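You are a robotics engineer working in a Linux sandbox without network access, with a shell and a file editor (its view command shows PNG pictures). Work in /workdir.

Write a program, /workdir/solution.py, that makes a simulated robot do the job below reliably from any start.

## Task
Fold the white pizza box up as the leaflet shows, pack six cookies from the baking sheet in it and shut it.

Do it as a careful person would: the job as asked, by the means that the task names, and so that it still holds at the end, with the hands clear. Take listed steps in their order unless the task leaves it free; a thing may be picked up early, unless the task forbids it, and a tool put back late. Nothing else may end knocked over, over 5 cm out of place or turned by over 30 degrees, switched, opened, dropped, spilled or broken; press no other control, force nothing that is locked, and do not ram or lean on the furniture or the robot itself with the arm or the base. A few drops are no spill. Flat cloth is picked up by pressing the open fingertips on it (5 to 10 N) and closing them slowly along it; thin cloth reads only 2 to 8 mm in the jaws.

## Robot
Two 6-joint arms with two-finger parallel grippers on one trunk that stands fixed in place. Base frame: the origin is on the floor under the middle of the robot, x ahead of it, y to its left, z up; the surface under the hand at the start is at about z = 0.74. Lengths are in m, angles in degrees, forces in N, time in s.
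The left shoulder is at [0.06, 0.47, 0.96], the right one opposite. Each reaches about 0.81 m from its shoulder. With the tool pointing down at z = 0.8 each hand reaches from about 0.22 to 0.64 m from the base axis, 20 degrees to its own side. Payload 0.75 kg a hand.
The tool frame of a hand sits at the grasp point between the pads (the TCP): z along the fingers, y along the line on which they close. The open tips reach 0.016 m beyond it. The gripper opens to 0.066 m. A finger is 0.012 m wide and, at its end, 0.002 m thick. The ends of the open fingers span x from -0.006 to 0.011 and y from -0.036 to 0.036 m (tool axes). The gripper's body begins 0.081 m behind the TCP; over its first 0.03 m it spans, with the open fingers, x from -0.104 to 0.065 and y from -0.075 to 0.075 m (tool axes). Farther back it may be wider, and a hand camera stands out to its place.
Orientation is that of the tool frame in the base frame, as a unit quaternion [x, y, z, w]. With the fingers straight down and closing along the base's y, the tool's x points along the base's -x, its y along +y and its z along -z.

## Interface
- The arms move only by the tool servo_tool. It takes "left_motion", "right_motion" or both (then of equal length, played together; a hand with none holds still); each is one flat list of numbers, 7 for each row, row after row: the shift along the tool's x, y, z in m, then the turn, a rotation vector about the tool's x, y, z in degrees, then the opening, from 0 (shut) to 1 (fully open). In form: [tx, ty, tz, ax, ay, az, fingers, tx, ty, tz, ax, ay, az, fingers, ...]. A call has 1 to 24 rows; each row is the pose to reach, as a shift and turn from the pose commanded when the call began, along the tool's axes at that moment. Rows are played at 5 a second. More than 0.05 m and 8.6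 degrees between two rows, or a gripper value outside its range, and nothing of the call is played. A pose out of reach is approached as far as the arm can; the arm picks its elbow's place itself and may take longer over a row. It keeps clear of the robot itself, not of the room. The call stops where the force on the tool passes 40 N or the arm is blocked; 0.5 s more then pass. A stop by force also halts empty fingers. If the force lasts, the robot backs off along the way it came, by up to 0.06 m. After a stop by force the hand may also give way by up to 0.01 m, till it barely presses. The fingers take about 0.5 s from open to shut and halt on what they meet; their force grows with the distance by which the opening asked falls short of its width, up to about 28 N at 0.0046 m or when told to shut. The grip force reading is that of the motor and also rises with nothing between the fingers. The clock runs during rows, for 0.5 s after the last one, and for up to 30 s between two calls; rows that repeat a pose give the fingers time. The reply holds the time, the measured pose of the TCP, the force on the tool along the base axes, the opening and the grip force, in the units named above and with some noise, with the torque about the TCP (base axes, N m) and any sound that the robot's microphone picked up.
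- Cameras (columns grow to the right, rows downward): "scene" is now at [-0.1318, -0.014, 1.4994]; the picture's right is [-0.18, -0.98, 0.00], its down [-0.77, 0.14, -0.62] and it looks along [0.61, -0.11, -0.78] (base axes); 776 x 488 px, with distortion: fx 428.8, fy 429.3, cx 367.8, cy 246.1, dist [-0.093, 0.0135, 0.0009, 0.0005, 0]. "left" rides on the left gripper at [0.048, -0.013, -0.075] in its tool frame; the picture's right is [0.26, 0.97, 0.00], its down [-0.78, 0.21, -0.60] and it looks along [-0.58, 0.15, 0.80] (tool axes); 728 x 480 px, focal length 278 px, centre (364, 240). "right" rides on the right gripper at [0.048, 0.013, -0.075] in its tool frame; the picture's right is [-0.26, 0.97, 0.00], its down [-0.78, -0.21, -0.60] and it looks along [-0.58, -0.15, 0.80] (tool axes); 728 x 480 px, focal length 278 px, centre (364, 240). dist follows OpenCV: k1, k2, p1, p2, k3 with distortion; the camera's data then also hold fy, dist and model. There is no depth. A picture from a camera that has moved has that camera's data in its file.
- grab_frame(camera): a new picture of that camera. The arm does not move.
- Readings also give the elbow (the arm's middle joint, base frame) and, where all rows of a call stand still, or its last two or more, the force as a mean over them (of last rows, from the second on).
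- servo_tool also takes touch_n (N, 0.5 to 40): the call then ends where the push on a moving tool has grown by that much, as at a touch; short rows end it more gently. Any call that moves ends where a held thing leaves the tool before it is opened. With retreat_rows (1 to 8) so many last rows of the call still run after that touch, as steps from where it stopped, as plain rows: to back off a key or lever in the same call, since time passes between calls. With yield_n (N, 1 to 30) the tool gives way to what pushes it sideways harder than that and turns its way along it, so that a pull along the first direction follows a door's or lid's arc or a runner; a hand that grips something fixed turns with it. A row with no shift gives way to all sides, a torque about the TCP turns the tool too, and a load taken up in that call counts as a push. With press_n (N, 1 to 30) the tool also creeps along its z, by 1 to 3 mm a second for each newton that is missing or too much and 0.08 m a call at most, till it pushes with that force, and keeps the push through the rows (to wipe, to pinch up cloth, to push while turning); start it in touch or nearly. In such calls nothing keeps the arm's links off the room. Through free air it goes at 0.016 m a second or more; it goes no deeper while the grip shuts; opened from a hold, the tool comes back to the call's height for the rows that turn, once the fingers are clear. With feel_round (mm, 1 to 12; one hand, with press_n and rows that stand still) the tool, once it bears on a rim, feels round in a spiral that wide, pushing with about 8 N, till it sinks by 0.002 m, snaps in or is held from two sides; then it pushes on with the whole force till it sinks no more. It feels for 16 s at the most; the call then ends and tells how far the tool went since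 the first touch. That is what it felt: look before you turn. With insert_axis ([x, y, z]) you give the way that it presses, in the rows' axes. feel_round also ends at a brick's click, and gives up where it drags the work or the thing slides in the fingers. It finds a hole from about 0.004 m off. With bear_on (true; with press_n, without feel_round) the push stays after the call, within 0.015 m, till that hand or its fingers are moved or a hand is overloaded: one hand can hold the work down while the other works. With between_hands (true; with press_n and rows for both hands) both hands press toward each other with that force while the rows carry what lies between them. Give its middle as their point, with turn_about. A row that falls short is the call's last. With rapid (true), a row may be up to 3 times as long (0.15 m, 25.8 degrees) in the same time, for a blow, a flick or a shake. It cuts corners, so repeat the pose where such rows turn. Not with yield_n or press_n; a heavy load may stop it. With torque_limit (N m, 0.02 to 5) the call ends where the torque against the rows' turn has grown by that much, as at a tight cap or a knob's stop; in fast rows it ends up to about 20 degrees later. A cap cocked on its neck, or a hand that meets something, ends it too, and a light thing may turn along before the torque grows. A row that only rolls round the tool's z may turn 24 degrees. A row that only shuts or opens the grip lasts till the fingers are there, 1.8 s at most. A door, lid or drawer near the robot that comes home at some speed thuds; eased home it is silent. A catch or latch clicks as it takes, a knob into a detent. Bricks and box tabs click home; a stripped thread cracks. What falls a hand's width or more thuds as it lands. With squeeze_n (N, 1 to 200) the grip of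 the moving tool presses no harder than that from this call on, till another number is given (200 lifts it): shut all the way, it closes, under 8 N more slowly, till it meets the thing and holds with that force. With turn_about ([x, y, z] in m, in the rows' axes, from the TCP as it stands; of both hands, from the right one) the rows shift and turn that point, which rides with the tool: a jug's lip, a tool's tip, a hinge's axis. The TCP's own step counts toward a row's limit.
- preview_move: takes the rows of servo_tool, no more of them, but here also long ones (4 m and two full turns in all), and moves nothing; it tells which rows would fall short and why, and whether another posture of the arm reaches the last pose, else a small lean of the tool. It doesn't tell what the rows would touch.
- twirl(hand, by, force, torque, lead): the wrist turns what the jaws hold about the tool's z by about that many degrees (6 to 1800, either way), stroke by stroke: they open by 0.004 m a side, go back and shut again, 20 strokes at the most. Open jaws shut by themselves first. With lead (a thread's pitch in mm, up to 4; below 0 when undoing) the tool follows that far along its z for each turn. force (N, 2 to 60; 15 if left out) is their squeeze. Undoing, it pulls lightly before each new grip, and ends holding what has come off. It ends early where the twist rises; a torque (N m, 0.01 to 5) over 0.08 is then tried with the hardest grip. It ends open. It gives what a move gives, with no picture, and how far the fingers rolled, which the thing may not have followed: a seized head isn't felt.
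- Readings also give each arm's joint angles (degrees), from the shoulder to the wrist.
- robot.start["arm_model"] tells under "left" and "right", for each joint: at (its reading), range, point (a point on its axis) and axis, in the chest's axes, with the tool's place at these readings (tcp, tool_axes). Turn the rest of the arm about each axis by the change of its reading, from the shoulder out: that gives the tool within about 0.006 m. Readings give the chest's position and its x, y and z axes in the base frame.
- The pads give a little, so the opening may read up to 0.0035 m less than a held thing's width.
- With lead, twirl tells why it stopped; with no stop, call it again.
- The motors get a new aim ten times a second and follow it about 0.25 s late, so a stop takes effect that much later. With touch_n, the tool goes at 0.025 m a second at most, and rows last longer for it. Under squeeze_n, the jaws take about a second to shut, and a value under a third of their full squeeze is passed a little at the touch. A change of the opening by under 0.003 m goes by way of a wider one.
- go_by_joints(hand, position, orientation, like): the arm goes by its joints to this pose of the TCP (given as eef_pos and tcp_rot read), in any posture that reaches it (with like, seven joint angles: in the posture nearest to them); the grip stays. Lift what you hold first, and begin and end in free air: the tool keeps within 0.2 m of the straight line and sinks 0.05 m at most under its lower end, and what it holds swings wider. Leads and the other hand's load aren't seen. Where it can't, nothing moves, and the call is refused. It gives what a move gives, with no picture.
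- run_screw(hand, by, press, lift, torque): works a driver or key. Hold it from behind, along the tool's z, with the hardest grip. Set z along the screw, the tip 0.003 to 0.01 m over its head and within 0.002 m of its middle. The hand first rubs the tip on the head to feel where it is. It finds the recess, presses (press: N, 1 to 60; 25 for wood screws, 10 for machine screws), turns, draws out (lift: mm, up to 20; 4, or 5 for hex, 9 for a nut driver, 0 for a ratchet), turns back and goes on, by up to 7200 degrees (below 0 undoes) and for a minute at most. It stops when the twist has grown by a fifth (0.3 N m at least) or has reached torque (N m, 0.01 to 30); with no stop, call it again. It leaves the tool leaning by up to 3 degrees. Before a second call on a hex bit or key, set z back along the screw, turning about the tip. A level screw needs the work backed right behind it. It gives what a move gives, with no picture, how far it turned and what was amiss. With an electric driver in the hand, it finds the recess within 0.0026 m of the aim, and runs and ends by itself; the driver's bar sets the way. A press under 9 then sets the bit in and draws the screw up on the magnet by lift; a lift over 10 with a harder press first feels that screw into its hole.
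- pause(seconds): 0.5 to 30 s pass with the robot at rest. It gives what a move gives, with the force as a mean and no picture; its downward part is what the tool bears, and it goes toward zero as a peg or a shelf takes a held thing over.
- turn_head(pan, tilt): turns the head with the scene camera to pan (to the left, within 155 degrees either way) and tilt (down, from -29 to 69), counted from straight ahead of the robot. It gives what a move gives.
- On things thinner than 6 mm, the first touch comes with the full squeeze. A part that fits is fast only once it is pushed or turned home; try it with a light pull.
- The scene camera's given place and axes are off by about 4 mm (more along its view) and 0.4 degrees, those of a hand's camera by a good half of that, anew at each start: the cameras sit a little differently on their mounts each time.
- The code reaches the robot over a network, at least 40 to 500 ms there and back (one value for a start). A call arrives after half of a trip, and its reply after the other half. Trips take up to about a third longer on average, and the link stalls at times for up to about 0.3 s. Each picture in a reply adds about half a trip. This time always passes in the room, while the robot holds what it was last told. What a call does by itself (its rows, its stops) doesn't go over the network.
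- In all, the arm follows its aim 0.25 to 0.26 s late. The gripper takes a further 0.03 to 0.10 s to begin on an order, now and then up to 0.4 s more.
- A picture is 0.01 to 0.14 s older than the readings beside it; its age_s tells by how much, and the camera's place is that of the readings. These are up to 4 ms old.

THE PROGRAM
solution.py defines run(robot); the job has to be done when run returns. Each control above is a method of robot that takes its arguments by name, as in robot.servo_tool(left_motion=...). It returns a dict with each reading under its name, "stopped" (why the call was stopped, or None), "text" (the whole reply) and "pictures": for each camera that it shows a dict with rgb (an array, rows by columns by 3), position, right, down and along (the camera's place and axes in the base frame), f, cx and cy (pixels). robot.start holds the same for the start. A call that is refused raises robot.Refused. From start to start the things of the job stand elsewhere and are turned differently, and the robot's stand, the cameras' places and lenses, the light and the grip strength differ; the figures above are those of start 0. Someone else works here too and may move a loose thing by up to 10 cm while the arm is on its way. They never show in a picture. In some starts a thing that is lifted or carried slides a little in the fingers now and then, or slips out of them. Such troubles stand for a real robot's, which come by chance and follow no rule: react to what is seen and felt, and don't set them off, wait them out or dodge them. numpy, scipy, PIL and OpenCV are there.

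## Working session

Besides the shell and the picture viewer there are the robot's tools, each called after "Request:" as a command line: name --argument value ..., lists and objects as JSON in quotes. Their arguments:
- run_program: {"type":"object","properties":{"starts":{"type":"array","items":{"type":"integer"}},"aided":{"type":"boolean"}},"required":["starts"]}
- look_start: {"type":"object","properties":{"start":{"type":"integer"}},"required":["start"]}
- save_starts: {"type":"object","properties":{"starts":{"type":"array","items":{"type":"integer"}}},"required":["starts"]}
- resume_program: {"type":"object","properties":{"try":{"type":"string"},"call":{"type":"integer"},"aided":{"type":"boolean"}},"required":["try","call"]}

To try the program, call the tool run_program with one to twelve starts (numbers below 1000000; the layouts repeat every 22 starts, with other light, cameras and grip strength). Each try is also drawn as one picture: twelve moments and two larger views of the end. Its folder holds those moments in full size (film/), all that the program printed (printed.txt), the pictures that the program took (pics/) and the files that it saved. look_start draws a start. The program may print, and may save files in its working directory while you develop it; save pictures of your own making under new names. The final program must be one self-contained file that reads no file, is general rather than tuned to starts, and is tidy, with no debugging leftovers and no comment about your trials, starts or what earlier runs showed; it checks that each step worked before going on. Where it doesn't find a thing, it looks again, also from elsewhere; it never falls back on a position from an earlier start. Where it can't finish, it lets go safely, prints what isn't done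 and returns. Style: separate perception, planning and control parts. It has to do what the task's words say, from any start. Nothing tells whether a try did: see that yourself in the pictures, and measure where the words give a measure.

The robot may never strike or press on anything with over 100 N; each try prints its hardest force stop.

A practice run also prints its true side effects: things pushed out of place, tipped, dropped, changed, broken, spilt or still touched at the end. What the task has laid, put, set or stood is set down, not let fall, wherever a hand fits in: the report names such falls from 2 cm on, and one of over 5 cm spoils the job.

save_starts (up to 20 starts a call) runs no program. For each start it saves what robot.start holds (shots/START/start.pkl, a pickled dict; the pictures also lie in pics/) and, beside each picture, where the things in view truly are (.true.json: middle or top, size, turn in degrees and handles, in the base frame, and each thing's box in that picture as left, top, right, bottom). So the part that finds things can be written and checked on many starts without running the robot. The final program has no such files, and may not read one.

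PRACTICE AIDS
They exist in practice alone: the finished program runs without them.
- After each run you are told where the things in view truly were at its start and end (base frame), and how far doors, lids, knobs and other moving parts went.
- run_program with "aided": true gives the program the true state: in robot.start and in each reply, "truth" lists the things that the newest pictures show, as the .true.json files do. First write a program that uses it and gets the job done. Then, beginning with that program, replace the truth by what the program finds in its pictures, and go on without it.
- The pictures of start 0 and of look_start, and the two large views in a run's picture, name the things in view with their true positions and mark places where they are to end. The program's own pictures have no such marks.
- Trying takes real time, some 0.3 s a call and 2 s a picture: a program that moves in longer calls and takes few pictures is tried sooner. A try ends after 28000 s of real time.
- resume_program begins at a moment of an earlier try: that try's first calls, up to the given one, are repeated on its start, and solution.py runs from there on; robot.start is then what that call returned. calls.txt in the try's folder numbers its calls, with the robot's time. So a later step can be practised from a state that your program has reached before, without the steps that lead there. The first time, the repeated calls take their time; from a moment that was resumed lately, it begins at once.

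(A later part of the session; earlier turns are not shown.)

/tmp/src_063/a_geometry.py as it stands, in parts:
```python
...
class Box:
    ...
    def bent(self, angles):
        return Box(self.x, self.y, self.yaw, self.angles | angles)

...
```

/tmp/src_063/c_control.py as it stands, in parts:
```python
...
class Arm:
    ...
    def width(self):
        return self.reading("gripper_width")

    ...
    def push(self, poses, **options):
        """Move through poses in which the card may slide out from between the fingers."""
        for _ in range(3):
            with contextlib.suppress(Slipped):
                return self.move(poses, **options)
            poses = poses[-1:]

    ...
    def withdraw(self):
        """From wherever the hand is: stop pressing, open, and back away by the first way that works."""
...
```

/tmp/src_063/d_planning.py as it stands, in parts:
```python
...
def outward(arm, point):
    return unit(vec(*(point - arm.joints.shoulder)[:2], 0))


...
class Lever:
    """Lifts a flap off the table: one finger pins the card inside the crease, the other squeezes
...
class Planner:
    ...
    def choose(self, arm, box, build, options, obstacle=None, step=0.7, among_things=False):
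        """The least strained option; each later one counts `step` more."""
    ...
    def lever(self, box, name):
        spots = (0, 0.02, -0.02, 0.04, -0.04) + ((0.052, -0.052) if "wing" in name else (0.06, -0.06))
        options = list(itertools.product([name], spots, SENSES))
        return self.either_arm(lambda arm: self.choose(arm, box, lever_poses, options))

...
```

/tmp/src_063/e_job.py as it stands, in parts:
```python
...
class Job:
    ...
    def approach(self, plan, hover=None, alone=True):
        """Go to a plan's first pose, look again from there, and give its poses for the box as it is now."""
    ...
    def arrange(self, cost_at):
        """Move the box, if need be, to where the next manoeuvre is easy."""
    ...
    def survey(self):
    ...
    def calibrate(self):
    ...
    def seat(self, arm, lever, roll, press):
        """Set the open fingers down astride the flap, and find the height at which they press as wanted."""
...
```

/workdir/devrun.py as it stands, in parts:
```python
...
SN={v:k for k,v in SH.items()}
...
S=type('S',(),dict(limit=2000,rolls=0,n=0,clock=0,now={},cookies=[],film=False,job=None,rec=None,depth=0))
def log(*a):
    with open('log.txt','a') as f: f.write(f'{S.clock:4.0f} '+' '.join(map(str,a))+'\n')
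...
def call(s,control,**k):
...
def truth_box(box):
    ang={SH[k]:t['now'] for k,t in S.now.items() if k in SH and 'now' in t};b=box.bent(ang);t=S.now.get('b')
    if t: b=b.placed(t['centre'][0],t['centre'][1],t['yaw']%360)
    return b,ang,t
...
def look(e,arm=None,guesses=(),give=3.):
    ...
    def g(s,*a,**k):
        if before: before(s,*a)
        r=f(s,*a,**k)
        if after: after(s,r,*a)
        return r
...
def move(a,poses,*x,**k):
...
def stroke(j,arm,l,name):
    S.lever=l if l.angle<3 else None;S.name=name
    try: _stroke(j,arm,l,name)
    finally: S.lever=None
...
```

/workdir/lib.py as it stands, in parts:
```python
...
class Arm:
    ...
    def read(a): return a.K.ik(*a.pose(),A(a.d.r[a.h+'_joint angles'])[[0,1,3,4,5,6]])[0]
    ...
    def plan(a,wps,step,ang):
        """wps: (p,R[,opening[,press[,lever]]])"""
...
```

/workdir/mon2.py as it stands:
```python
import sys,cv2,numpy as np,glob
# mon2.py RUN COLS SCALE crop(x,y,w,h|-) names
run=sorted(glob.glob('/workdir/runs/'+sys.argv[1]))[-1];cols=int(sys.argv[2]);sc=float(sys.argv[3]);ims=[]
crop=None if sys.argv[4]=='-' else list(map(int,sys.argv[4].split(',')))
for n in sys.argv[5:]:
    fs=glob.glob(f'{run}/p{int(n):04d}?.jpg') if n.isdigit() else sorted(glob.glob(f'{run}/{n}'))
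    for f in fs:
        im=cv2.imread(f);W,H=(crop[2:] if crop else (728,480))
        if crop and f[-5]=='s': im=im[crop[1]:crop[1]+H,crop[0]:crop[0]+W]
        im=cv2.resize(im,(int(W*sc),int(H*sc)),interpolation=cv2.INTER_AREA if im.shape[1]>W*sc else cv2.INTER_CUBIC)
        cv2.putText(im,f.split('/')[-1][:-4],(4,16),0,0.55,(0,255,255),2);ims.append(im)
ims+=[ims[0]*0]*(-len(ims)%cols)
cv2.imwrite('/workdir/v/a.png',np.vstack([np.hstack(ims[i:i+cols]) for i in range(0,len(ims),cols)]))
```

```bash
cd /workdir; cat > lk <<'EOF'
#!/bin/bash
# lk RUN_start nth nlines : lock film
f=/workdir/runs/$1/log.txt; t=$(grep -n "plan lock" $f | sed -n ${2:-1}p | cut -d: -f1); echo "== $1"; tail -n +$t $f | head -${3:-30} | sed -E 's/stopped in //; s/\(the readings.*//; s/; the commanded.*//; s/ ls=[0-9]+//; s/ rs=[0-9]+//; s/ [rl]fe=[0-9]+//g; s/\([0-9]+,-?[0-9]+,[0-9]+\) //; s/ #[0-9]+//; s/ +/ /g; s/\|.*//' | cut -c1-90
EOF
chmod +x lk; ./lk 063_start31 1 16; ./lk 063_start30 1 24; ./lk 063_start41 1 36; ./lk 063_start35 1 16
```

```text
== 063_start31
 708 plan lock r (-0.08,20,25,1) c1
 720 r [-77 -98 70] e [1 -1 -1] F [-1 -1 2] w0 fw=90 wt=67 iw=112
 720 look#352r m0.74 (367,-221,151)[1 -0 1]t1 wt=91/67 iw=89/112 
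 724 r [-79 -97 59] e [0 0 3] F [-1 0 2] w0 fw=90 wt=67 iw=113
 725 r [-79 -97 56] e [-0 -0 -0] F [-1 0 2] w0 fw=90 wt=67 iw=113
 728 l [53 -99 11] e [3 5 2] F [-3 3 -2] w9 fw=90 wt=66 iw=114
 730 r [-82 -96 52] e [-0 0 1] F [1 1 16] w0 fw=90 wt=69 iw=111
 732 SOUND heard: click, click
 732 r [-82 -96 51] e [-0 1 0] F [-1 -1 24] w0 fw=90 wt=80 iw=100
 734 l [88 -88 58] e [4 6 -6] F [-7 6 -3] w40 fw=90 wt=80 iw=99
 736 r [-85 -34 84] e [-2 3 -2] F [-3 -5 -2] w0 fw=90 wt=80 iw=98
 736 look#375l m0.70 (364,-218,150)[-0 0 1] fw=89/90 wt=52/80 iw=59/98 BAD 
 736 > roll_front
 736 plan wall r (ls,0.055,1,-3,25) c2
 754 look#380r m0.74 (364,-218,150)[-0 0 1] wt=53/80 iw=60/98 BAD 
 761 shut r 1.7
== 063_start30
 698 plan lock r (-0.08,20,25,1) c1
 707 r [-77 -98 70] e [0 2 -1] F [1 1 2] w0 fw=90 wt=70 iw=110
 707 look#332r m0.74 (319,-196,166)[-1 4 0]t2 wt=90/70 iw=88/110 
 711 r [-79 -100 58] e [-1 -0 2] F [-1 1 3] w0 fw=90 wt=70 iw=110
 713 r [-79 -100 56] e [-1 -1 0] F [-1 -1 4] w0 fw=90 wt=70 iw=110
 716 l [58 -103 21] e [1 1 6] F [3 -5 -2] w10 fw=90 wt=70 iw=109
 718 r [-78 -101 51] e [0 -0 -0] F [2 1 16] w0 fw=90 wt=70 iw=109
 721 r [-78 -101 50] e [0 -0 -1] F [-2 -1 24] w0 fw=90 wt=70 iw=109
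 723 r [-79 -101 50] e [0 -0 -1] F [-0 -0 30] w0 fw=90 wt=70 iw=109
 726 l [58 -104 20] e [1 0 -1] F [3 -4 -1] w13 fw=90 wt=70 iw=108
 728 r [-77 -100 50] e [2 0 -1] F [0 0 30] w0 fw=90 wt=70 iw=108
 730 l [57 -103 21] e [-0 1 1] F [-1 2 0] w9 fw=90 wt=70 iw=109
 733 r [-77 -100 50] e [2 0 -1] F [1 1 23] w0 fw=90 wt=72 iw=109
 736 SOUND heard: click, click
 736 l [56 -103 21] e [-1 0 0] F [-1 2 -1] w9 fw=90 wt=91 iw=89
 739 l [75 -102 71] e [3 -0 -8] F [-5 9 -1] w40 fw=90 wt=91 iw=88
 741 r [-77 -42 85] e [2 -1 -1] F [-4 -3 -2] w0 fw=89 wt=91 iw=88
 741 look#373l m0.70 (315,-196,166)[-4 5 0] fw=88/89 wt=54/91 iw=61/88 BAD 
 741 > roll_front
 741 plan wall r (ls,0.055,1,-3,25) c2
 760 look#378r m0.75 (314,-196,166)[-5 5 0] wt=55/91 iw=62/88 BAD 
 765 shut r 2.1
 766 r [-92 52 21] e [-1 -1 0] F [-3 -3 12] w2 fw=89 wt=91 iw=88
 766 look#384 m0.70 (314,-194,167)[-5 6 -0] fw=95/89 wt=55/91 iw=62/88 rbe=81/85 BAD 
== 063_start41
 633 plan lock r (-0.08,30,15,1) c1
 643 r [-82 -95 71] e [1 -3 -0] F [-2 -2 2] w0 fw=90 wt=69 iw=111
 643 look#332r m0.71 (389,-133,181)[6 -4 1]t2 wt=90/69 iw=88/111/90/90 
 646 r [-87 -93 56] e [0 -1 0] F [0 -1 4] w0 fw=90 wt=69 iw=111
 648 l [49 -95 21] e [-1 2 5] F [-0 2 0] w10 fw=90 wt=68 iw=110
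 650 STOP row 2 (left hand): the held thing left the tool
 650 r [-85 -88 51] e [0 1 0] F [4 3 1] w0 fw=90 wt=69 iw=111
 652 r [-86 -90 93] e [-2 -1 12] F [-1 -1 -2] w0 fw=90 wt=69 iw=109
 652 look#346r m0.74 (388,-132,182)[3 -4 1] wt=91/69 iw=89/109/90/90 
 652 plan lock r (-0.08,30,15,1) c1
 655 r [-81 -94 69] e [1 -1 -2] F [-1 -0 2] w0 fw=90 wt=69 iw=109
 655 look#351r m0.74 (388,-132,182)[3 -4 1] wt=90/69 iw=88/109/90 
 658 r [-82 -90 55] e [-1 -0 -1] F [1 1 1] w0 fw=90 wt=69 iw=108
 660 r [-83 -90 58] e [-1 -1 2] F [-3 -2 -2] w0 fw=90 wt=69 iw=108
 661 r [-81 -88 51] e [0 1 -0] F [8 6 15] w0 fw=90 wt=70 iw=108
 663 r [-81 -88 51] e [0 1 -0] F [1 2 22] w0 fw=90 wt=70 iw=108
 665 r [-81 -88 51] e [0 1 -0] F [3 2 28] w0 fw=90 wt=70 iw=108
 667 l [51 -95 22] e [-0 -0 0] F [0 -2 -0] w12 fw=90 wt=70 iw=108
 668 r [-81 -88 51] e [0 1 -0] F [1 1 28] w0 fw=90 wt=70 iw=108
 670 l [52 -94 22] e [0 0 0] F [1 -3 -0] w10 fw=90 wt=70 iw=108
 672 r [-80 -88 51] e [0 1 -0] F [-4 -2 22] w0 fw=90 wt=70 iw=108
 674 l [52 -94 22] e [0 0 -0] F [2 -3 1] w9 fw=90 wt=70 iw=109
 676 r [-80 -88 51] e [0 1 -0] F [-3 -2 28] w0 fw=90 wt=70 iw=109
 678 l [52 -94 22] e [0 0 -0] F [2 -2 0] w12 fw=90 wt=70 iw=108
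 680 r [-80 -88 51] e [0 1 -0] F [-2 -1 28] w0 fw=90 wt=70 iw=108
 682 l [50 -95 22] e [0 0 0] F [-1 3 2] w9 fw=90 wt=70 iw=109
 683 r [-82 -87 51] e [0 1 -0] F [6 4 16] w0 fw=90 wt=70 iw=109
 686 l [52 -95 20] e [1 -2 -2] F [3 -5 -0] w10 fw=90 wt=70 iw=108
 688 r [-81 -87 50] e [-0 1 -1] F [8 6 29] w0 fw=90 wt=70 iw=108
 689 l [52 -95 19] e [0 0 -0] F [3 -5 -0] w12 fw=90 wt=70 iw=108
 691 r [-81 -87 50] e [-0 1 -1] F [6 5 28] w0 fw=90 wt=70 iw=108
 693 l [52 -94 20] e [0 1 1] F [0 -1 0] w18 fw=90 wt=70 iw=108
 695 r [-81 -87 50] e [-0 1 -1] F [5 4 30] w0 fw=90 wt=70 iw=107
 697 l [51 -94 69] e [-1 -0 -11] F [-0 1 -3] w40 fw=90 wt=70 iw=107
 699 r [-82 -27 87] e [-0 2 1] F [-7 -4 -2] w0 fw=90 wt=70 iw=108
 699 look#422l m0.69 (388,-131,181)[3 -4 0] fw=88/90 wt=90/70 iw=88/108/90/90 
== 063_start35
 639 plan lock r (-0.08,20,25,1) c1
 648 r [-78 -90 72] e [2 1 1] F [-0 -1 3] w0 fw=90 wt=68 iw=112
 648 look#349r m0.68 (321,-165,180)[2 -5 1]t1 wt=90/68 iw=88/112 rbe=79/84 
 651 r [-80 -90 57] e [0 -1 1] F [4 3 3] w0 fw=90 wt=68 iw=112
 652 r [-81 -89 56] e [-1 -0 -0] F [5 4 3] w0 fw=90 wt=68 iw=112
 654 l [56 -86 15] e [-5 -1 6] F [-2 3 0] w23 fw=88 wt=63 iw=97
 655 STOP row 2 (left hand): the held thing left the tool
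 655 r [-81 -85 50] e [-1 2 -1] F [1 1 2] w0 fw=90 wt=72 iw=108
 657 STOP row 2 (left hand): the held thing left the tool
 657 r [-82 -87 89] e [-2 -1 9] F [4 3 -1] w0 fw=90 wt=72 iw=108
 657 !! folding the front wall and locking it: row 2 (left hand): the held thing left the 
 662 STOP row 4 (left hand): the force on the tool passed its limit at 40 N 
 677 look#377 m0.64 (330,-121,180)[3 -5 0] fw=50 wt=50 iw=59 
 677 > roll_front
 677 plan wall r (ls,0.055,1,-3,25) c2
 684 look#380r m0.65 (330,-121,180)[3 -5 0] iw=59/66 
```

```bash
cd /workdir; for s in 31 30 29 27 41; do ./rl 063_start$s 1 24 | grep "==\|wt=\|STOP\|shut" | sed -E 's/^ *[0-9]+ #[0-9]+ //; s/ [rl]fe=[0-9]+//g; s/the held thing left the tool/SLIP/' | cut -c1-80 | sed -n '1p;6,18p'; done
```

```text
== 063_start31
l [55 -83 29] e [5 10 2] F [2 -4 6] w45 fw=90 wt=69 iw=46
 686 STOP row 5 (left hand): SLIP
l [54 -92 16] e [5 5 -7] F [-7 7 -1] w29 fw=88 wt=69 iw=84
l [57 -91 19] e [5 1 -4] F [5 -2 -0] w28 fw=88 wt=67 iw=83
l [53 -92 25] e [-9 -6 16] F [9 -7 6] w28 fw=88 wt=64 iw=84
l [54 -90 13] e [-6 -4 4] F [-1 -2 5] w28 fw=89 wt=67 iw=88
l [54 -100 9] e [3 2 -1] F [-10 7 -1] w8 fw=90 wt=69 iw=111
l [54 -100 9] e [1 0 0] F [-5 4 -3] w8 fw=90 wt=69 iw=111
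 704 shut l 8.4
r [-94 54 25] e [-4 -0 3] F [-1 1 -6] w2 fw=90 wt=68 iw=112
r [-97 62 68] e [-2 -4 7] F [-1 -3 -3] w54 fw=90 wt=68 iw=112
== 063_start30
l [59 -92 25] e [5 3 -1] F [3 -4 5] w48 fw=86 wt=90 iw=30
 675 STOP row 5 (left hand): SLIP
l [63 -96 17] e [9 3 -6] F [-5 9 0] w27 fw=88 wt=96 iw=54
l [62 -100 24] e [1 -3 1] F [-0 2 1] w20 fw=88 wt=91 iw=54
l [57 -94 21] e [-5 -2 11] F [6 -10 8] w28 fw=90 wt=92 iw=54
 684 STOP row 2 (left hand): SLIP
l [57 -95 8] e [-4 -1 -1] F [-5 8 2] w28 fw=89 wt=97 iw=62
l [58 -94 13] e [-3 -1 3] F [-8 12 -4] w28 fw=89 wt=96 iw=59
l [58 -101 15] e [-2 1 5] F [-7 11 -4] w15 fw=90 wt=70 iw=105
l [57 -104 15] e [0 -1 -0] F [-3 5 -3] w8 fw=90 wt=70 iw=110
 694 shut l 8.5
r [-92 51 26] e [-5 2 4] F [-2 -2 -5] w2 fw=90 wt=70 iw=110
== 063_start29
l [60 -99 28] e [0 1 1] F [2 -4 6] w47 fw=87 wt=80 iw=39
 649 STOP row 5 (left hand): SLIP
l [65 -101 21] e [7 4 -2] F [0 0 1] w29 fw=88 wt=97 iw=49
l [67 -100 21] e [3 1 -2] F [1 1 -4] w28 fw=88 wt=97 iw=46
l [61 -99 21] e [-7 -2 11] F [-0 -1 7] w28 fw=89 wt=97 iw=50
 657 STOP row 2 (left hand): SLIP
l [62 -100 9] e [-3 -1 -0] F [-0 1 2] w30 fw=89 wt=97 iw=59
 659 STOP row 2 (left hand): SLIP
l [63 -99 10] e [-0 -1 0] F [4 -5 -1] w29 fw=89 wt=97 iw=59
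 662 STOP row 2 (left hand): SLIP
l [63 -100 12] e [-1 -1 2] F [3 -4 1] w30 fw=89 wt=96 iw=60
l [64 -104 15] e [-0 4 5] F [-7 10 -4] w18 fw=89 wt=80 iw=87
== 063_start27
l [50 -87 29] e [-1 1 2] F [0 -3 8] w48 fw=84 wt=87 iw=30
 673 STOP row 5 (left hand): SLIP
l [54 -88 20] e [3 3 -2] F [-3 8 2] w28 fw=87 wt=80 iw=67
l [54 -88 26] e [1 -2 3] F [4 -5 0] w28 fw=87 wt=77 iw=65
 678 STOP row 8 (left hand): SLIP
l [51 -88 16] e [-4 1 7] F [-1 4 -0] w28 fw=88 wt=79 iw=75
l [53 -87 18] e [-4 0 8] F [3 -8 2] w27 fw=88 wt=79 iw=73
l [55 -88 11] e [-2 0 1] F [-1 0 5] w27 fw=88 wt=82 iw=75
l [55 -95 11] e [1 3 1] F [-4 7 -3] w9 fw=90 wt=70 iw=110
l [55 -96 12] e [-0 -1 1] F [-4 6 -3] w9 fw=90 wt=69 iw=111
 691 shut l 8.6
r [-94 58 25] e [-5 1 3] F [-1 -1 -4] w2 fw=90 wt=69 iw=111
== 063_start41
l [45 -86 29] e [-1 2 3] F [1 -1 8] w48 fw=83 wt=86 iw=30
 610 STOP row 5 (left hand): SLIP
l [50 -87 18] e [2 2 -5] F [-5 7 2] w28 fw=87 wt=80 iw=69
l [49 -87 21] e [0 -5 -2] F [2 -2 -1] w28 fw=87 wt=79 iw=66
l [49 -88 22] e [-2 3 12] F [1 -3 8] w28 fw=87 wt=80 iw=67
 617 STOP row 2 (left hand): SLIP
l [50 -87 8] e [-2 1 -2] F [0 -2 0] w28 fw=88 wt=80 iw=77
l [50 -87 11] e [0 -1 1] F [-4 6 -5] w28 fw=88 wt=80 iw=77
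l [51 -95 15] e [-2 3 4] F [-4 6 -4] w9 fw=90 wt=70 iw=110
l [50 -95 16] e [-0 0 2] F [-3 4 -5] w9 fw=90 wt=69 iw=111
 630 shut l 8.8
r [-100 58 31] e [-8 4 9] F [-1 -0 -3] w2 fw=90 wt=69 iw=111
```

```bash
cd /workdir; ./rl 063_start41 2 16 | cut -c1-100; ./rl 063_start41 3 14 | cut -c1-100; ./rl 063_start35 2 12 | cut -c1-100; t=$(grep -n "## folding the left wing" runs/063_start29/log.txt | cut -d: -f1); tail -n +$t runs/063_start29/log.txt | grep -v "^ *[0-9]*     L " | cut -c1-120 | head -50
```

```text
== 063_start41
 699 > roll_front
 724 #432 r [-100 57 22] e [-2 -1 1] F [-4 -1 15] w2 fw=52 iw=66
 724 plan roll l (0,0.05,1,0) c1
 730 #436 l [51 -86 72] e [3 2 -3] F [-0 1 2] w50 fw=52 wt=44 iw=66 rfe=87
 735 #441 l [48 -85 45] e [0 3 25] F [10 -17 28] w52 fw=48 wt=68 iw=54 rfe=93
 736 STOP row 4 (left hand): the force on the tool passed its limit at 40 N 
 736 #444 l [47 -91 45] e [-2 -0 36] F [-3 6 -0] w41 fw=48 wt=59 iw=63 rfe=93
 736 !! folding the front wall and locking it: row 4 (left hand): the force on the tool passed its l
 754 plan both_ends r (rs,0,1,0,0) c1
== 063_start41
 770 > roll_front
 786 #472 r [-101 57 22] e [-1 -2 1] F [-2 -3 12] w2 fw=51 iw=64
 786 plan roll l (0,0.05,1,0) c1
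 792 #476 l [48 -131 76] e [1 0 -0] F [-1 -1 2] w66 fw=51 wt=44 iw=64 rfe=87
 798 #481 l [45 -82 38] e [-2 -1 5] F [7 -11 11] w39 fw=90 wt=41 iw=64 rfe=130
 800 #484 l [45 -80 37] e [-2 10 12] F [4 -5 15] w43 fw=89 wt=34 iw=74 rfe=126
 802 #487 l [45 -80 38] e [-1 11 15] F [5 -3 20] w41 fw=90 wt=26 iw=82 rfe=124
 804 STOP row 7 (left hand): the force on the tool passed its limit at 40 N 
 804 #490 l [45 -80 41] e [-2 5 31] F [-1 1 5] w43 fw=88 wt=33 iw=78 rfe=118
== 063_start35
 677 > roll_front
 690 #384 r [-98 59 22] e [0 -1 1] F [-2 -2 14] w2 fw=52 iw=66
 690 plan roll l (0,0.05,1,0) c1
 695 #388 l [49 -130 76] e [2 0 3] F [-1 -1 2] w66 fw=52 wt=43 iw=66 rfe=86
 700 #393 l [48 -79 39] e [-0 -0 7] F [6 -14 15] w37 fw=90 wt=39 iw=66 rfe=129
 702 #396 l [47 -76 37] e [-1 12 13] F [5 -11 21] w42 fw=90 wt=28 iw=80 rfe=126
 704 #399 l [47 -77 39] e [-1 12 16] F [2 -2 26] w39 fw=90 wt=13 iw=96
 718 ## folding the left wing up
 718  plan lever r (llw,0.04,-1) c1
 732  look#378r m0.71 (376,-121,171)[-8 11 1] rbe=87/91 BAD | [-1 0 0][-0.2 -0.1 0.1]
 739   seat rise 0.4 F20
 750  look#389r m0.70 (370,-120,170)[-9 11 0] llw=-0/0 BAD | [-0 -1 1][-0.2 -0.0 -0.2]
 757   seat rise 1.0 F18
 768  look#400r m0.68 (360,-119,169)[-7 11 1] llw=1/0 BAD | [-0 -1 1][-0.2 -0.0 -0.1]
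 774   seat rise 1.0 F21
 786  look#411r m0.70 (357,-118,168)[-8 11 1] llw=0/0 BAD | [-0 -1 1][-0.1 0.1 -0.1]
 792   seat rise 1.0 F22
 804  look#422r m0.66 (354,-117,167)[-8 11 1] llw=0/0 BAD | [-0 -1 0][-0.1 -0.0 -0.1]
 810   seat rise 0.2 F24
 821  look#433r m0.66 (356,-118,166)[-8 11 0] llw=1/0 BAD | [-0 -0 0][-0.1 -0.1 0.2]
 826   seat rise 0.8 F22
 838  look#443r m0.66 (355,-118,166)[-7 11 -0] llw=0/0 BAD | [-1 -1 1][-0.2 -0.1 -0.2]
 844   seat rise 0.8 F23
 856  look#454r m0.67 (355,-118,165)[-7 11 0] llw=1/0 BAD | [0 0 -0][-0.1 -0.1 0.1]
 861   seat rise 0.8 F22
 872  look#464r m0.67 (353,-117,165)[-7 11 -0] llw=1/0 BAD | [-0 -1 0][-0.1 -0.0 -0.1]
 872  plan both_ends r (rs,0,1,0,0) c0
 878  look#467r m0.72 (354,-118,165)[-6 10 -0] wt=99/92 iw=94/88 rfe=83/90 lfe=86/90 BAD | [1 -0 1][0.0 0.0 0.0]
 883   shut r 2.1
 886  look#473r m0.72 (371,-116,175)[-8 11 1] wt=99/92 iw=94/88 rfe=84/90 BAD | [1 1 -0][0.1 0.0 0.0]
 886  plan lever r (llw,0.052,-1) c1
 892  look#476r m0.72 (371,-116,175)[-8 11 1] rbe=86/91 BAD | [-1 0 0][-0.2 -0.1 0.1]
 898   seat rise 0.5 F25
 909  look#487r m0.72 (371,-117,175)[-8 11 1] llw=1/0 BAD | [-1 -0 1][-0.2 -0.1 0.0]
 916   seat rise 1.1 F21
 928  look#498r m0.73 (368,-116,174)[-8 11 -0] llw=1/0 BAD | [-1 -0 1][-0.3 -0.0 -0.1]
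 934   seat rise 1.5 F21
 946  look#509r m0.72 (360,-115,173)[-9 12 0] llw=1/0 BAD | [-0 -0 1][-0.2 -0.1 -0.1]
 953   seat rise -0.2 F20
 964  look#520r m0.71 (365,-116,173)[-7 11 -0] rbe=87/91 llw=1/0 BAD | [-0 0 1][-0.1 -0.1 -0.0]
 971   seat rise 1.0 F21
 982  look#531r m0.72 (361,-115,173)[-9 12 1] rbe=86/91 llw=1/0 BAD | [-0 -0 1][-0.2 -0.1 -0.1]
 988   seat rise 0.4 F22
1000  look#541r m0.73 (362,-120,175)[-8 11 0] rbe=86/91 llw=7/6 BAD | [-0 0 1][-0.2 -0.1 0.0]
1007   seat rise -0.6 F24
1018  look#551r m0.73 (359,-120,174)[-9 10 0] llw=30/30 BAD | [-0 -1 1][-0.3 -0.1 -0.0]
1023   seat rise -0.6 F23
1032 STOP stopped in row 5 (right hand): the held thing left the tool; the commanded pose is now the measured one
1034  look#560r m0.71 (352,-115,171)[-9 12 0] rbe=87/91 llw=73/71 BAD | [-1 0 2][-0.3 -0.1 -0.1]
1034 !! Not done: folding the left wing up.
1042 end cpu 144 calls 564
```

```bash
cd /workdir; t=$(grep -n "## folding the left wing" runs/063_start29/log.txt | cut -d: -f1); tail -n +$t runs/063_start29/log.txt | grep "^ *[0-9]*     L " | cut -c1-120 | head -24; echo; tail -n +$t runs/063_start29/log.txt | grep "^ *[0-9]*     L " | tail -7;  echo; t=$(grep -n "## folding the left wing" runs/063_start33/log.txt | cut -d: -f1); tail -n +$t runs/063_start33/log.txt | head -12 | cut -c1-120; grep "tap\|^ *[0-9]*     \[" runs/063_start29/log.txt | head -4; for s in 31 30 33 29 35 23 27 41; do echo -n "$s: "; grep "look#.* \(ls\|rs\|llw\|rlw\|lf\)=" runs/063_start$s/log.txt | grep -o " \(ls\|rs\|llw\|rlw\|lf\)=-\?[0-9]/-\?[0-9] " | tr -d '\n'; echo; done
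```

```text
 735     L w65.9 t-4.1 B[-24.4 5.9] A[43.3 1.1] F[-4 -2 1] g0 
 736     L w65.9 t-3.4 B[-21.5 5.5] A[46.3 1.6] F[-1 -0 -1] g0 
 738     L w65.2 t-3.3 B[-21.1 2.0] A[45.9 -1.9] F[-2 -2 19] g0 
 739     L w65.3 t-3.3 B[-21.3 2.0] A[45.9 -1.9] F[-3 -2 20] g0 
 740     L w56.1 t-2.7 B[-15.9 1.1] A[42.1 -1.6] F[4 1 14] g7 
 742     L w52.4 t-2.7 B[-18.9 1.1] A[35.4 -1.4] F[10 2 15] g12 
 747     L w37.4 t13.8 B[-21.4 1.1] A[16.9 10.5] F[2 -1 22] g0 
 749     L w65.7 t-0.6 B[-25.6 3.9] A[42.1 3.2] F[-4 -3 0] g0 
 753     L w65.7 t-3.5 B[-22.4 5.2] A[45.1 1.0] F[-0 1 1] g0 
 755     L w65.7 t-3.8 B[-23.9 4.6] A[43.6 0.2] F[4 1 -3] g0 
 756     L w64.3 t-3.6 B[-22.7 2.5] A[43.4 -1.7] F[-4 -1 19] g0 
 757     L w64.5 t-3.6 B[-23.0 2.5] A[43.3 -1.7] F[-2 -1 18] g0 
 758     L w53.7 t-2.8 B[-14.8 1.3] A[40.8 -1.5] F[6 2 12] g6 
 760     L w44.7 t-3.0 B[-16.6 1.3] A[30.1 -1.1] F[9 2 11] g14 
 765     L w37.1 t13.1 B[-19.7 1.1] A[18.4 10.0] F[7 2 13] g0 
 766     L w65.9 t-0.7 B[-23.9 6.3] A[44.0 5.5] F[-5 -1 -0] g0 
 771     L w65.9 t-3.5 B[-24.7 5.8] A[43.0 1.7] F[-1 -1 1] g0 
 772     L w65.9 t-3.9 B[-23.5 5.7] A[44.3 1.1] F[-4 -0 1] g0 
 773     L w64.1 t-3.6 B[-22.3 2.5] A[43.7 -1.7] F[-7 -3 20] g0 
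 774     L w64.4 t-3.5 B[-22.7 2.4] A[43.5 -1.7] F[-7 -2 21] g0 
 776     L w54.6 t-2.7 B[-14.1 1.0] A[42.4 -1.7] F[6 1 13] g6 
 778     L w51.7 t-2.8 B[-16.4 1.0] A[37.2 -1.7] F[8 -0 13] g12 
 783     L w36.8 t13.5 B[-19.5 1.1] A[18.2 10.2] F[2 -1 20] g0 
 785     L w65.5 t-0.6 B[-21.5 3.4] A[45.9 2.8] F[-2 -1 1] g0 

 986     L w66.2 t-3.9 B[-23.4 6.8] A[44.6 2.2] F[-4 -2 2] g0 
 987     L w64.8 t-3.4 B[-21.6 1.9] A[45.0 -2.1] F[-4 -2 20] g0 
 988     L w64.6 t-3.2 B[-21.3 1.7] A[45.1 -2.0] F[-6 -2 22] g0 
 990     L w56.0 t-2.6 B[-15.2 0.5] A[42.6 -2.1] F[4 1 20] g7 
 991     L w56.2 t-2.1 B[-17.4 0.7] A[40.7 -1.4] F[9 2 15] g14 
 997     L w54.2 t15.2 B[-21.7 0.8] A[32.4 15.5] F[9 2 23] g14 
 999     L w65.3 t-0.2 B[-23.7 3.1] A[43.5 2.9] F[-5 -2 3] g0 

 601 ## folding the left wing up
 601  plan lever r (llw,0.052,-1) c4
 613  look#333r m0.70 (366,-182,161)[2 -1 1] | [-1 0 1][-0.1 -0.1 0.1]
 615     L w65.9 t-3.6 B[-23.5 6.8] A[44.3 2.6] F[-3 -2 1] g0 
 616     L w65.9 t-3.6 B[-22.2 6.8] A[45.6 2.5] F[-3 -1 2] g0 
 617     L w64.5 t-3.4 B[-21.1 2.3] A[45.3 -1.6] F[-7 -5 22] g0 
 618     L w64.6 t-3.4 B[-21.1 2.2] A[45.3 -1.7] F[-4 -5 24] g0 
 618   seat rise 0.6 F24
 619     L w54.1 t-2.8 B[-12.6 1.3] A[43.4 -1.4] F[8 1 18] g5 
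 621     L w50.7 t-2.9 B[-14.5 1.0] A[38.1 -1.6] F[9 3 15] g13 
 626     L w49.6 t13.9 B[-20.3 1.3] A[29.7 13.6] F[8 3 17] g13 
 628     L w65.9 t-0.8 B[-22.4 5.0] A[45.5 4.1] F[-2 -2 1] g0 
  53  tap r 0.6 [-2 -1 21]
  53     [0.2 -0.5 0.8 0.4 -1.2 -3.1 -2.6 -0.8 0.3 -0.0 -0.0 -0.0 -4.9 7.6]
 116  tap l 1.6 [-1 1 21]
 116     [-2.5 -2.0 3.5 6.9 -0.8 -0.5 0.0 1.0 -1.7 0.0 0.1 0.0 -2.8 10.2]
31:  ls=2/2  ls=9/9  rs=6/6 
30:  ls=7/7  rs=6/6 
33:  rs=5/5  ls=7/6  llw=4/5  lf=6/5  rlw=6/7 
29:  rs=1/0  rs=6/5  ls=5/5  llw=-0/0  llw=1/0  llw=0/0  llw=0/0  llw=1/0  llw=0/0  llw=1/0  llw=1/0  llw=1/0  llw=1/0  llw=1/0  llw=1/0  llw=1/0  llw=7/6 
35:  ls=3/3  rs=6/6 
23:  ls=6/6  rs=4/4 
27:  ls=4/4  rs=1/0  rs=5/4 
41:  rs=6/6  ls=4/5 
```

```bash
cd /workdir; cat > fl.py <<'EOF'
import sys,re
for f in sys.argv[1:]:
    L=open(f'/workdir/runs/{f}/log.txt').read().split('\n');cur=[];plan=''
    for l in L:
        if 'plan lever' in l: plan=l.split('lever')[1].strip()
        m=re.search(r' L w(\S+) t(\S+) B\[(\S+) (\S+)\] A\[(\S+) (\S+)\] F\[(\S+) (\S+) (\S+)\] g(\S+)',l)
        if m: cur.append([float(x) for x in m.groups()])
        elif 'look#' in l and cur:
            r=re.search(r' (ls|rs|llw|rlw|lf)=(\S+)',l);b=re.search(r'\((\d+),(-?\d+),(\d+)\)',l)
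            if len(cur)>=5:
                s,a,c,d=cur[-5:-1]
                print(f[4:].replace('start',''),plan[:18].ljust(18),b.group(0),f'seat t{s[1]:.1f} A{s[4]:.0f},{s[5]:.1f} F{s[8]:.0f}|w{a[0]:.0f} A{a[4]:.0f}|w{c[0]:.0f} t{c[1]:.1f} B{c[2]:.0f} A{c[4]:.0f},{c[5]:.1f} F{c[6]:.0f},{c[7]:.0f},{c[8]:.0f}|w{d[0]:.0f} B{d[2]:.0f}',r.group(0) if r else '')
            cur=[]
EOF
python3 fl.py 063_start29 063_start33 063_start27 063_start31
```

```text
29 r (rs,0,1) c1      (464,-181,178) seat t-3.2 A54,0.0 F2|w66 A54|w66 t-3.2 B-14 A54,-1.4 F3,6,23|w60 B-9  rs=1/0
29 r (rs,0,1) c1      (475,-179,178) seat t-3.4 A54,-1.5 F23|w57 A53|w51 t-2.9 B-5 A48,-1.4 F8,7,24|w50 B-6  rs=6/5
29 r (ls,0,-1) c1     (381,-207,176) seat t-3.8 A52,-1.4 F21|w54 A51|w50 t-3.0 B-7 A46,-1.0 F11,5,17|w48 B-9  ls=5/5
29 r (llw,0.04,-1) c1 (370,-120,170) seat t-3.3 A46,-1.9 F20|w56 A42|w52 t-2.7 B-19 A35,-1.4 F10,2,15|w37 B-21  llw=-0/0
29 r (llw,0.04,-1) c1 (360,-119,169) seat t-3.6 A43,-1.7 F18|w54 A41|w45 t-3.0 B-17 A30,-1.1 F9,2,11|w37 B-20  llw=1/0
29 r (llw,0.04,-1) c1 (357,-118,168) seat t-3.5 A44,-1.7 F21|w55 A42|w52 t-2.8 B-16 A37,-1.7 F8,-0,13|w37 B-20  llw=0/0
29 r (llw,0.04,-1) c1 (354,-117,167) seat t-3.6 A46,-1.6 F23|w53 A43|w50 t-2.8 B-14 A38,-1.4 F10,2,16|w38 B-19  llw=0/0
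29 r (llw,0.04,-1) c1 (356,-118,166) seat t-3.0 A43,-1.9 F24|w58 A42|w58 t-1.9 B-18 A42,-1.0 F9,1,16|w38 B-20  llw=1/0
29 r (llw,0.04,-1) c1 (355,-118,166) seat t-3.7 A44,-2.0 F22|w55 A43|w54 t-2.5 B-17 A39,-1.5 F9,2,15|w37 B-20  llw=0/0
29 r (llw,0.04,-1) c1 (355,-118,165) seat t-3.2 A46,-1.7 F23|w56 A44|w55 t-2.4 B-15 A42,-1.2 F9,1,15|w37 B-19  llw=1/0
29 r (llw,0.04,-1) c1 (353,-117,165) seat t-3.6 A44,-1.9 F22|w54 A43|w54 t-2.6 B-15 A40,-1.5 F10,2,15|w37 B-19  llw=1/0
29 r (llw,0.052,-1) c (371,-117,175) seat t-3.2 A46,-1.8 F25|w56 A43|w55 t-2.0 B-16 A41,-0.8 F10,3,17|w38 B-19  llw=1/0
29 r (llw,0.052,-1) c (368,-116,174) seat t-3.5 A44,-1.8 F21|w56 A42|w54 t-2.6 B-18 A37,-1.2 F10,2,14|w38 B-23  llw=1/0
29 r (llw,0.052,-1) c (360,-115,173) seat t-3.8 A46,-1.7 F21|w53 A44|w46 t-3.2 B-14 A34,-1.5 F10,2,14|w36 B-18  llw=1/0
29 r (llw,0.052,-1) c (365,-116,173) seat t-2.6 A45,-1.8 F20|w60 A43|w59 t-1.7 B-20 A41,-0.8 F9,3,16|w38 B-22  llw=1/0
29 r (llw,0.052,-1) c (361,-115,173) seat t-3.8 A44,-2.0 F21|w54 A43|w54 t-2.4 B-15 A40,-1.5 F9,2,15|w38 B-20  llw=1/0
29 r (llw,0.052,-1) c (362,-120,175) seat t-3.2 A45,-2.0 F22|w56 A43|w56 t-2.1 B-17 A41,-1.4 F9,2,15|w54 B-22  llw=7/6
33 r (rs,0.02,1) c2   (458,-248,192) seat t-3.1 A54,-1.5 F25|w60 A54|w57 t-2.3 B-8 A50,-1.2 F13,4,27|w56 B-10  rs=5/5
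33 r (ls,0,-1) c1     (388,-249,180) seat t-3.1 A53,-1.8 F24|w56 A49|w56 t-2.1 B-10 A48,-0.7 F11,4,18|w55 B-12  ls=7/6
33 r (llw,0.052,-1) c (361,-179,161) seat t-3.4 A45,-1.7 F24|w54 A43|w51 t-2.9 B-14 A38,-1.6 F9,3,15|w50 B-20  llw=4/5
33 r (lf,0,-1) c1     (391,-143,169) seat t-3.6 A47,-3.0 F17|w53 A46|w47 t-3.5 B-12 A37,-2.6 F7,-3,14|w42 B-10  lf=6/5
33 r (rlw,0,1) c2     (483,-131,174) seat t-3.2 A47,-1.9 F26|w58 A43|w57 t-2.6 B-16 A43,-2.1 F12,4,27|w56 B-17  rlw=6/7
27 r (ls,0.06,-1) c8  (316,-258,203) seat t-3.5 A53,-1.2 F22|w57 A51|w52 t-2.7 B-10 A44,-0.6 F11,2,16|w50 B-14  ls=4/4
27 r (rs,0,1) c1      (424,-227,179) seat t-3.7 A53,-0.9 F14|w55 A53|w52 t-2.7 B-3 A51,-0.7 F9,5,20|w38 B-1  rs=5/4
31 r (ls,0.04,-1) c2  (365,-263,190) seat t-3.5 A54,-1.3 F24|w59 A53|w53 t-2.6 B-9 A45,-0.8 F10,1,17|w41 B-12  ls=2/2
31 r (ls,0.04,-1) c2  (352,-269,192) seat t-3.6 A53,-1.2 F27|w57 A52|w53 t-2.1 B-8 A47,-0.2 F12,3,17|w50 B-10  ls=9/9
31 r (rs,0,1) c1      (438,-247,178) seat t-3.1 A54,-1.6 F28|w57 A51|w56 t-2.6 B-8 A50,-1.3 F9,5,23|w55 B-9  rs=6/6
```

```bash
cd /workdir; python3 mon2.py 063_start29 2 0.8 - 378 389 377 531 2>&1 | tail -2; ls runs/063_start29 | grep "p037\|p038" 
```

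```text
p0371s.jpg
p0372l.jpg
p0373s.jpg
p0374l.jpg
p0377s.jpg
p0378r.jpg
p0388s.jpg
p0389r.jpg
```

```bash
cd /workdir; cat > variant.py <<'EOF'
def trial(j,name,along,sense,dip=3.6,twist=0,Sq=14,inset=None,inw=None,press=17,peak=14,pitch=0):
    arm=j.right
    j.eyes.look(arm);lever=Lever(j.box.bent({name:0}),name,(along,sense));lever.twist=twist
    if inset: lever.inset=inset*MM
    arm.move([lever.pose(0,OPEN,.012)])
    roll=-dip;j.seat(arm,lever,roll,press)
    far=lever.axes[:,0]@outward(arm,lever.origin);inward=MM*(4+2*far if inw is None else inw)
    rolls,widths,angs=lever.stroke(roll,peak,42);grip=max(widths[-1]-.021,.012)
    pose=lambda a,s,f:lever.pose(a,np.interp(a,rolls,widths),0,s)._replace(opening=grip,press=f)
    load=lambda a:press+max(0,a)*.45
    arm.move([pose(roll,0,press)],hold=3,squeeze_n=8)
    arm.move([pose(roll,inward,press)],hold=2,squeeze_n=Sq)
    w0=arm.width();slid=np.clip(widths[0]-w0,-4*MM,12*MM);widths,inward=widths-slid,inward-max(0,slid-4*MM)/2
    end=rolls[-1];up=np.r_[roll+.4*np.arange(1,7),np.arange(roll+3.4,end-.5,1.2),end];o=''
    for part in (up[:7],up[7:10],up[10:]):
        if len(part)==0: continue
        arm.push([pose(a,inward,load(a)) for a in part],hold=0)
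        S.now={};j.link.call('grab_frame',camera='right');o+=f' {truth_box(j.box)[1].get(name,-9):.1f}/w{arm.width()*1e3:.0f}'
    log('T',SN[name],along,sense,f'dip{dip} tw{twist} S{Sq} in{inset} inw{inw} N{press} w{w0*1e3:.0f} #{S.n}',o)
    down=np.linspace(end,roll+3,3)[1:]
    arm.push([pose(a,0,load(a)*min(1,.2+a/20)) for a in down]+[lever.pose(roll+3,widths[0],MM)._replace(opening=grip),lever.pose(roll+3,OPEN,MM),lever.pose(0,OPEN,.012)],hold=0)
def jrun(j):
    j.survey();j.calibrate()
    j.arrange(lambda b:300*math.hypot(b.x-.375,b.y+.125)+5)
    name='left wing';plan=j.planner.choose(j.right,j.box,lever_poses,[(name,.04,-1)])
    j.approach(plan,lambda b:Lever(b,name,plan.option[1:]).pose(0,OPEN,.02))
    for k in (dict(),dict(),dict(twist=-3),dict(twist=3),dict(twist=-6),dict(inset=12),dict(inset=7),dict(inw=2),dict(dip=5.5),dict(Sq=20,press=22),dict(Sq=10),dict(along=0),dict()):
        k=dict(dict(along=.04,sense=-1),**k)
        try: trial(j,name,**k)
        except Setback as x: log('T fail',k,x);j.right.withdraw()
Job.run=jrun
EOF
```

```text
(no output)
```

Request:
run_program --starts '[29,51,73]' --aided true

```text
start 29: the program ran to its end; ended at 399 s after 275 calls; force stops 0; side effects: none; picture: runs/064_start29/film.png
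truly, at the start (base frame, m): white pizza box middle [0.468, -0.193, 0.741], turned 178.0 degrees; cookie middle [0.363, 0.145, 0.753], turned 140.0 degrees; white pizza box inside top [0.467, -0.194, 0.743], turned 178.0 degrees; cookie middle [0.446, 0.225, 0.753], turned -170.0 degrees; cookie middle [0.527, 0.145, 0.753], turned -20.0 degrees; cookie middle [0.528, 0.225, 0.753], turned -70.0 degrees; cookie middle [0.364, 0.225, 0.753], turned 90.0 degrees; cookie middle [0.445, 0.145, 0.753], turned -120.0 degrees; baking sheet middle [0.445, 0.185, 0.742], turned -90.0 degrees; white pizza box right front ear middle [0.351, -0.061, 0.741], turned to -0.0 degrees (shut 90.0, open 0.0); white pizza box front wall middle [0.472, -0.067, 0.741], turned to -0.0 degrees (shut 90.0, open 0.0); white pizza box wall top middle [0.473, -0.039, 0.741], turned to -0.0 degrees (shut 90.0, open 0.0); white pizza box inner wall middle [0.474, -0.013, 0.741], turned to 0.0 degrees (shut 90.0, open 0.0); white pizza box right side middle [0.347, -0.188, 0.741], turned to 0.0 degrees (shut 90.0, open 0.0); stand pillar middle [0.616, 0.302, 0.789], turned -90.0 degrees; white pizza box left front ear middle [0.592, -0.069, 0.741], turned to -0.0 degrees (shut 90.0, open 0.0)
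truly, at the end (base frame, m): white pizza box middle [0.335, -0.134, 0.742], turned 168.0 degrees; cookie middle [0.363, 0.145, 0.753], turned 140.0 degrees; white pizza box inside top [0.335, -0.136, 0.743], turned 168.0 degrees; cookie middle [0.446, 0.225, 0.753], turned -170.0 degrees; cookie middle [0.527, 0.145, 0.753], turned -20.0 degrees; cookie middle [0.528, 0.225, 0.753], turned -70.0 degrees; cookie middle [0.364, 0.225, 0.753], turned 90.0 degrees; cookie middle [0.445, 0.145, 0.753], turned -120.0 degrees; white pizza box lid flap middle [0.26, -0.488, 0.742], turned to 0.8 degrees (shut 90.0, open 0.0); white pizza box lid middle [0.284, -0.375, 0.741], turned to 0.0 degrees (shut 90.0, open 0.0); white pizza box left lid wing middle [0.392, -0.401, 0.742], turned to 0.1 degrees (shut 90.0, open 0.0); white pizza box right lid wing middle [0.175, -0.355, 0.741], turned to 0.0 degrees (shut 90.0, open 0.0); white pizza box back wall middle [0.309, -0.257, 0.742], turned to -0.0 degrees (shut 90.0, open 0.0); white pizza box left back ear middle [0.427, -0.281, 0.742], turned to 0.3 degrees (shut 90.0, open 0.0); white pizza box right back ear middle [0.191, -0.231, 0.742], turned to 0.1 degrees (shut 90.0, open 0.0); purple t-shirt middle [0.439, -0.757, 0.771]
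truly, parts that move: white pizza box right front ear turns from 90 (shut) to 0 (open) degrees: -0 at the start, -0 to -0 on the way, 0 at the end; white pizza box front wall turns from 90 (shut) to 0 (open) degrees: -0 at the start, -0 to 0.1 on the way, 0.1 at the end; white pizza box wall top turns from 90 (shut) to 0 (open) degrees: -0 at the start, -0 to 0.3 on the way, 0.3 at the end; white pizza box inner wall turns from 90 (shut) to 0 (open) degrees: 0 at the start, 0 to 0 on the way, 0 at the end; white pizza box right side turns from 90 (shut) to 0 (open) degrees: 0 at the start, 0 to 0.2 on the way, 0.1 at the end; white pizza box left front ear turns from 90 (shut) to 0 (open) degrees: -0 at the start, -0 to -0 on the way, 0 at the end; white pizza box right back ear turns from 90 (shut) to 0 (open) degrees: 0 at the start, 0 to 0.1 on the way, 0.1 at the end; white pizza box right lid wing turns from 90 (shut) to 0 (open) degrees: 0 at the start, 0 to 0 on the way, 0 at the end
Done: the box is folded, packed with six cookies and shut.

start 51: the program ran to its end; ended at 437 s after 273 calls; force stops 0; side effects: none; picture: runs/064_start51/film.png
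truly, at the start (base frame, m): white pizza box middle [0.468, -0.193, 0.741], turned 178.0 degrees; cookie middle [0.363, 0.145, 0.753], turned 140.0 degrees; white pizza box inside top [0.467, -0.194, 0.743], turned 178.0 degrees; cookie middle [0.446, 0.225, 0.753], turned -170.0 degrees; cookie middle [0.527, 0.145, 0.753], turned -20.0 degrees; cookie middle [0.528, 0.225, 0.753], turned -70.0 degrees; cookie middle [0.364, 0.225, 0.753], turned 90.0 degrees; cookie middle [0.445, 0.145, 0.753], turned -120.0 degrees; white pizza box right front ear middle [0.351, -0.061, 0.741], turned to -0.0 degrees (shut 90.0, open 0.0); white pizza box right side middle [0.347, -0.188, 0.741], turned to 0.0 degrees (shut 90.0, open 0.0); white pizza box front wall middle [0.472, -0.067, 0.741], turned to -0.0 degrees (shut 90.0, open 0.0); white pizza box wall top middle [0.473, -0.039, 0.741], turned to -0.0 degrees (shut 90.0, open 0.0); white pizza box inner wall middle [0.474, -0.013, 0.741], turned to 0.0 degrees (shut 90.0, open 0.0); baking sheet middle [0.445, 0.185, 0.742], turned -90.0 degrees; white pizza box left front ear middle [0.592, -0.069, 0.741], turned to -0.0 degrees (shut 90.0, open 0.0); white pizza box right back ear middle [0.343, -0.314, 0.741], turned to 0.0 degrees (shut 90.0, open 0.0)
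truly, at the end (base frame, m): white pizza box middle [0.323, -0.135, 0.742], turned 169.0 degrees; cookie middle [0.363, 0.145, 0.753], turned 140.0 degrees; white pizza box inside top [0.322, -0.137, 0.743], turned 169.0 degrees; cookie middle [0.446, 0.225, 0.753], turned -170.0 degrees; cookie middle [0.527, 0.145, 0.753], turned -20.0 degrees; cookie middle [0.528, 0.225, 0.753], turned -70.0 degrees; cookie middle [0.364, 0.225, 0.753], turned 90.0 degrees; cookie middle [0.445, 0.145, 0.753], turned -120.0 degrees; white pizza box lid flap middle [0.256, -0.491, 0.742], turned to 0.7 degrees (shut 90.0, open 0.0); white pizza box lid middle [0.278, -0.377, 0.741], turned to 0.1 degrees (shut 90.0, open 0.0); white pizza box left lid wing middle [0.386, -0.401, 0.742], turned to 0.1 degrees (shut 90.0, open 0.0); white pizza box right lid wing middle [0.168, -0.36, 0.741], turned to 0.0 degrees (shut 90.0, open 0.0); white pizza box back wall middle [0.3, -0.259, 0.742], turned to -0.1 degrees (shut 90.0, open 0.0); white pizza box left back ear middle [0.418, -0.28, 0.742], turned to 0.3 degrees (shut 90.0, open 0.0); white pizza box right back ear middle [0.181, -0.236, 0.742], turned to 0.3 degrees (shut 90.0, open 0.0); purple t-shirt middle [0.439, -0.757, 0.771]
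truly, parts that move: white pizza box right front ear turns from 90 (shut) to 0 (open) degrees: -0 at the start, -0 to -0 on the way, 0 at the end; white pizza box right side turns from 90 (shut) to 0 (open) degrees: 0 at the start, 0 to 0.2 on the way, 0.1 at the end; white pizza box front wall turns from 90 (shut) to 0 (open) degrees: -0 at the start, -0.1 to 0.1 on the way, 0.1 at the end; white pizza box wall top turns from 90 (shut) to 0 (open) degrees: -0 at the start, -0 to 0.4 on the way, 0.4 at the end; white pizza box inner wall turns from 90 (shut) to 0 (open) degrees: 0 at the start, 0 to 0 on the way, -0 at the end; white pizza box left front ear turns from 90 (shut) to 0 (open) degrees: -0 at the start, -0 to -0 on the way, 0 at the end; white pizza box right back ear turns from 90 (shut) to 0 (open) degrees: 0 at the start, 0 to 0.4 on the way, 0.3 at the end; white pizza box right lid wing turns from 90 (shut) to 0 (open) degrees: 0 at the start, 0 to 0 on the way, 0 at the end
Done: the box is folded, packed with six cookies and shut.

start 73: the program ran to its end; ended at 418 s after 272 calls; force stops 0; side effects: cookie box on the floor; cookie box left side is still touched; picture: runs/064_start73/film.png
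truly, at the start (base frame, m): white pizza box middle [0.468, -0.193, 0.741], turned 178.0 degrees; cookie middle [0.363, 0.145, 0.753], turned 140.0 degrees; white pizza box inside top [0.467, -0.194, 0.743], turned 178.0 degrees; cookie middle [0.446, 0.225, 0.753], turned -170.0 degrees; cookie middle [0.527, 0.145, 0.753], turned -20.0 degrees; cookie middle [0.528, 0.225, 0.753], turned -70.0 degrees; cookie middle [0.364, 0.225, 0.753], turned 90.0 degrees; cookie middle [0.445, 0.145, 0.753], turned -120.0 degrees; white pizza box right front ear middle [0.351, -0.061, 0.741], turned to -0.0 degrees (shut 90.0, open 0.0); white pizza box right side middle [0.347, -0.188, 0.741], turned to 0.0 degrees (shut 90.0, open 0.0); white pizza box front wall middle [0.472, -0.067, 0.741], turned to -0.0 degrees (shut 90.0, open 0.0); baking sheet middle [0.445, 0.185, 0.742], turned -90.0 degrees; white pizza box wall top middle [0.473, -0.039, 0.741], turned to -0.0 degrees (shut 90.0, open 0.0); white pizza box inner wall middle [0.474, -0.013, 0.741], turned to 0.0 degrees (shut 90.0, open 0.0); white pizza box right back ear middle [0.343, -0.314, 0.741], turned to 0.0 degrees (shut 90.0, open 0.0); white pizza box left front ear middle [0.592, -0.069, 0.741], turned to -0.0 degrees (shut 90.0, open 0.0)
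truly, at the end (base frame, m): white pizza box middle [0.251, 0.089, 0.072], turned 13.0 degrees; cookie middle [0.363, 0.145, 0.753], turned 140.0 degrees; white pizza box inside top [0.251, 0.087, 0.07], turned 13.0 degrees; cookie middle [0.446, 0.225, 0.753], turned -170.0 degrees; cookie middle [0.527, 0.145, 0.753], turned -20.0 degrees; cookie middle [0.528, 0.225, 0.753], turned -70.0 degrees; cookie middle [0.364, 0.225, 0.753], turned 90.0 degrees; cookie middle [0.445, 0.145, 0.753], turned -120.0 degrees; purple t-shirt middle [0.439, -0.757, 0.771]; baking sheet middle [0.445, 0.185, 0.742], turned -90.0 degrees; pink ice cream ball middle [0.626, 0.39, 0.771], turned -20.0 degrees; stand pillar middle [0.616, 0.302, 0.789], turned -90.0 degrees
truly, parts that move: white pizza box right front ear turns from 90 (shut) to 0 (open) degrees: -0 at the start, -0 to -0 on the way, 0 at the end; white pizza box right side turns from 90 (shut) to 0 (open) degrees: 0 at the start, 0 to 0.2 on the way, 0.1 at the end; white pizza box front wall turns from 90 (shut) to 0 (open) degrees: -0 at the start, -0.1 to 0.1 on the way, 0.1 at the end; white pizza box wall top turns from 90 (shut) to 0 (open) degrees: -0 at the start, -0 to 0.4 on the way, 0.4 at the end; white pizza box inner wall turns from 90 (shut) to 0 (open) degrees: 0 at the start, 0 to 0 on the way, -0 at the end; white pizza box right back ear turns from 90 (shut) to 0 (open) degrees: 0 at the start, 0 to 0.1 on the way, 0.1 at the end; white pizza box left front ear turns from 90 (shut) to 0 (open) degrees: -0 at the start, -0 to -0 on the way, 0 at the end; white pizza box back wall turns from 90 (shut) to 0 (open) degrees: -0 at the start, -0.1 to 0.1 on the way, 0 at the end
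Done: the box is folded, packed with six cookies and shut.
```

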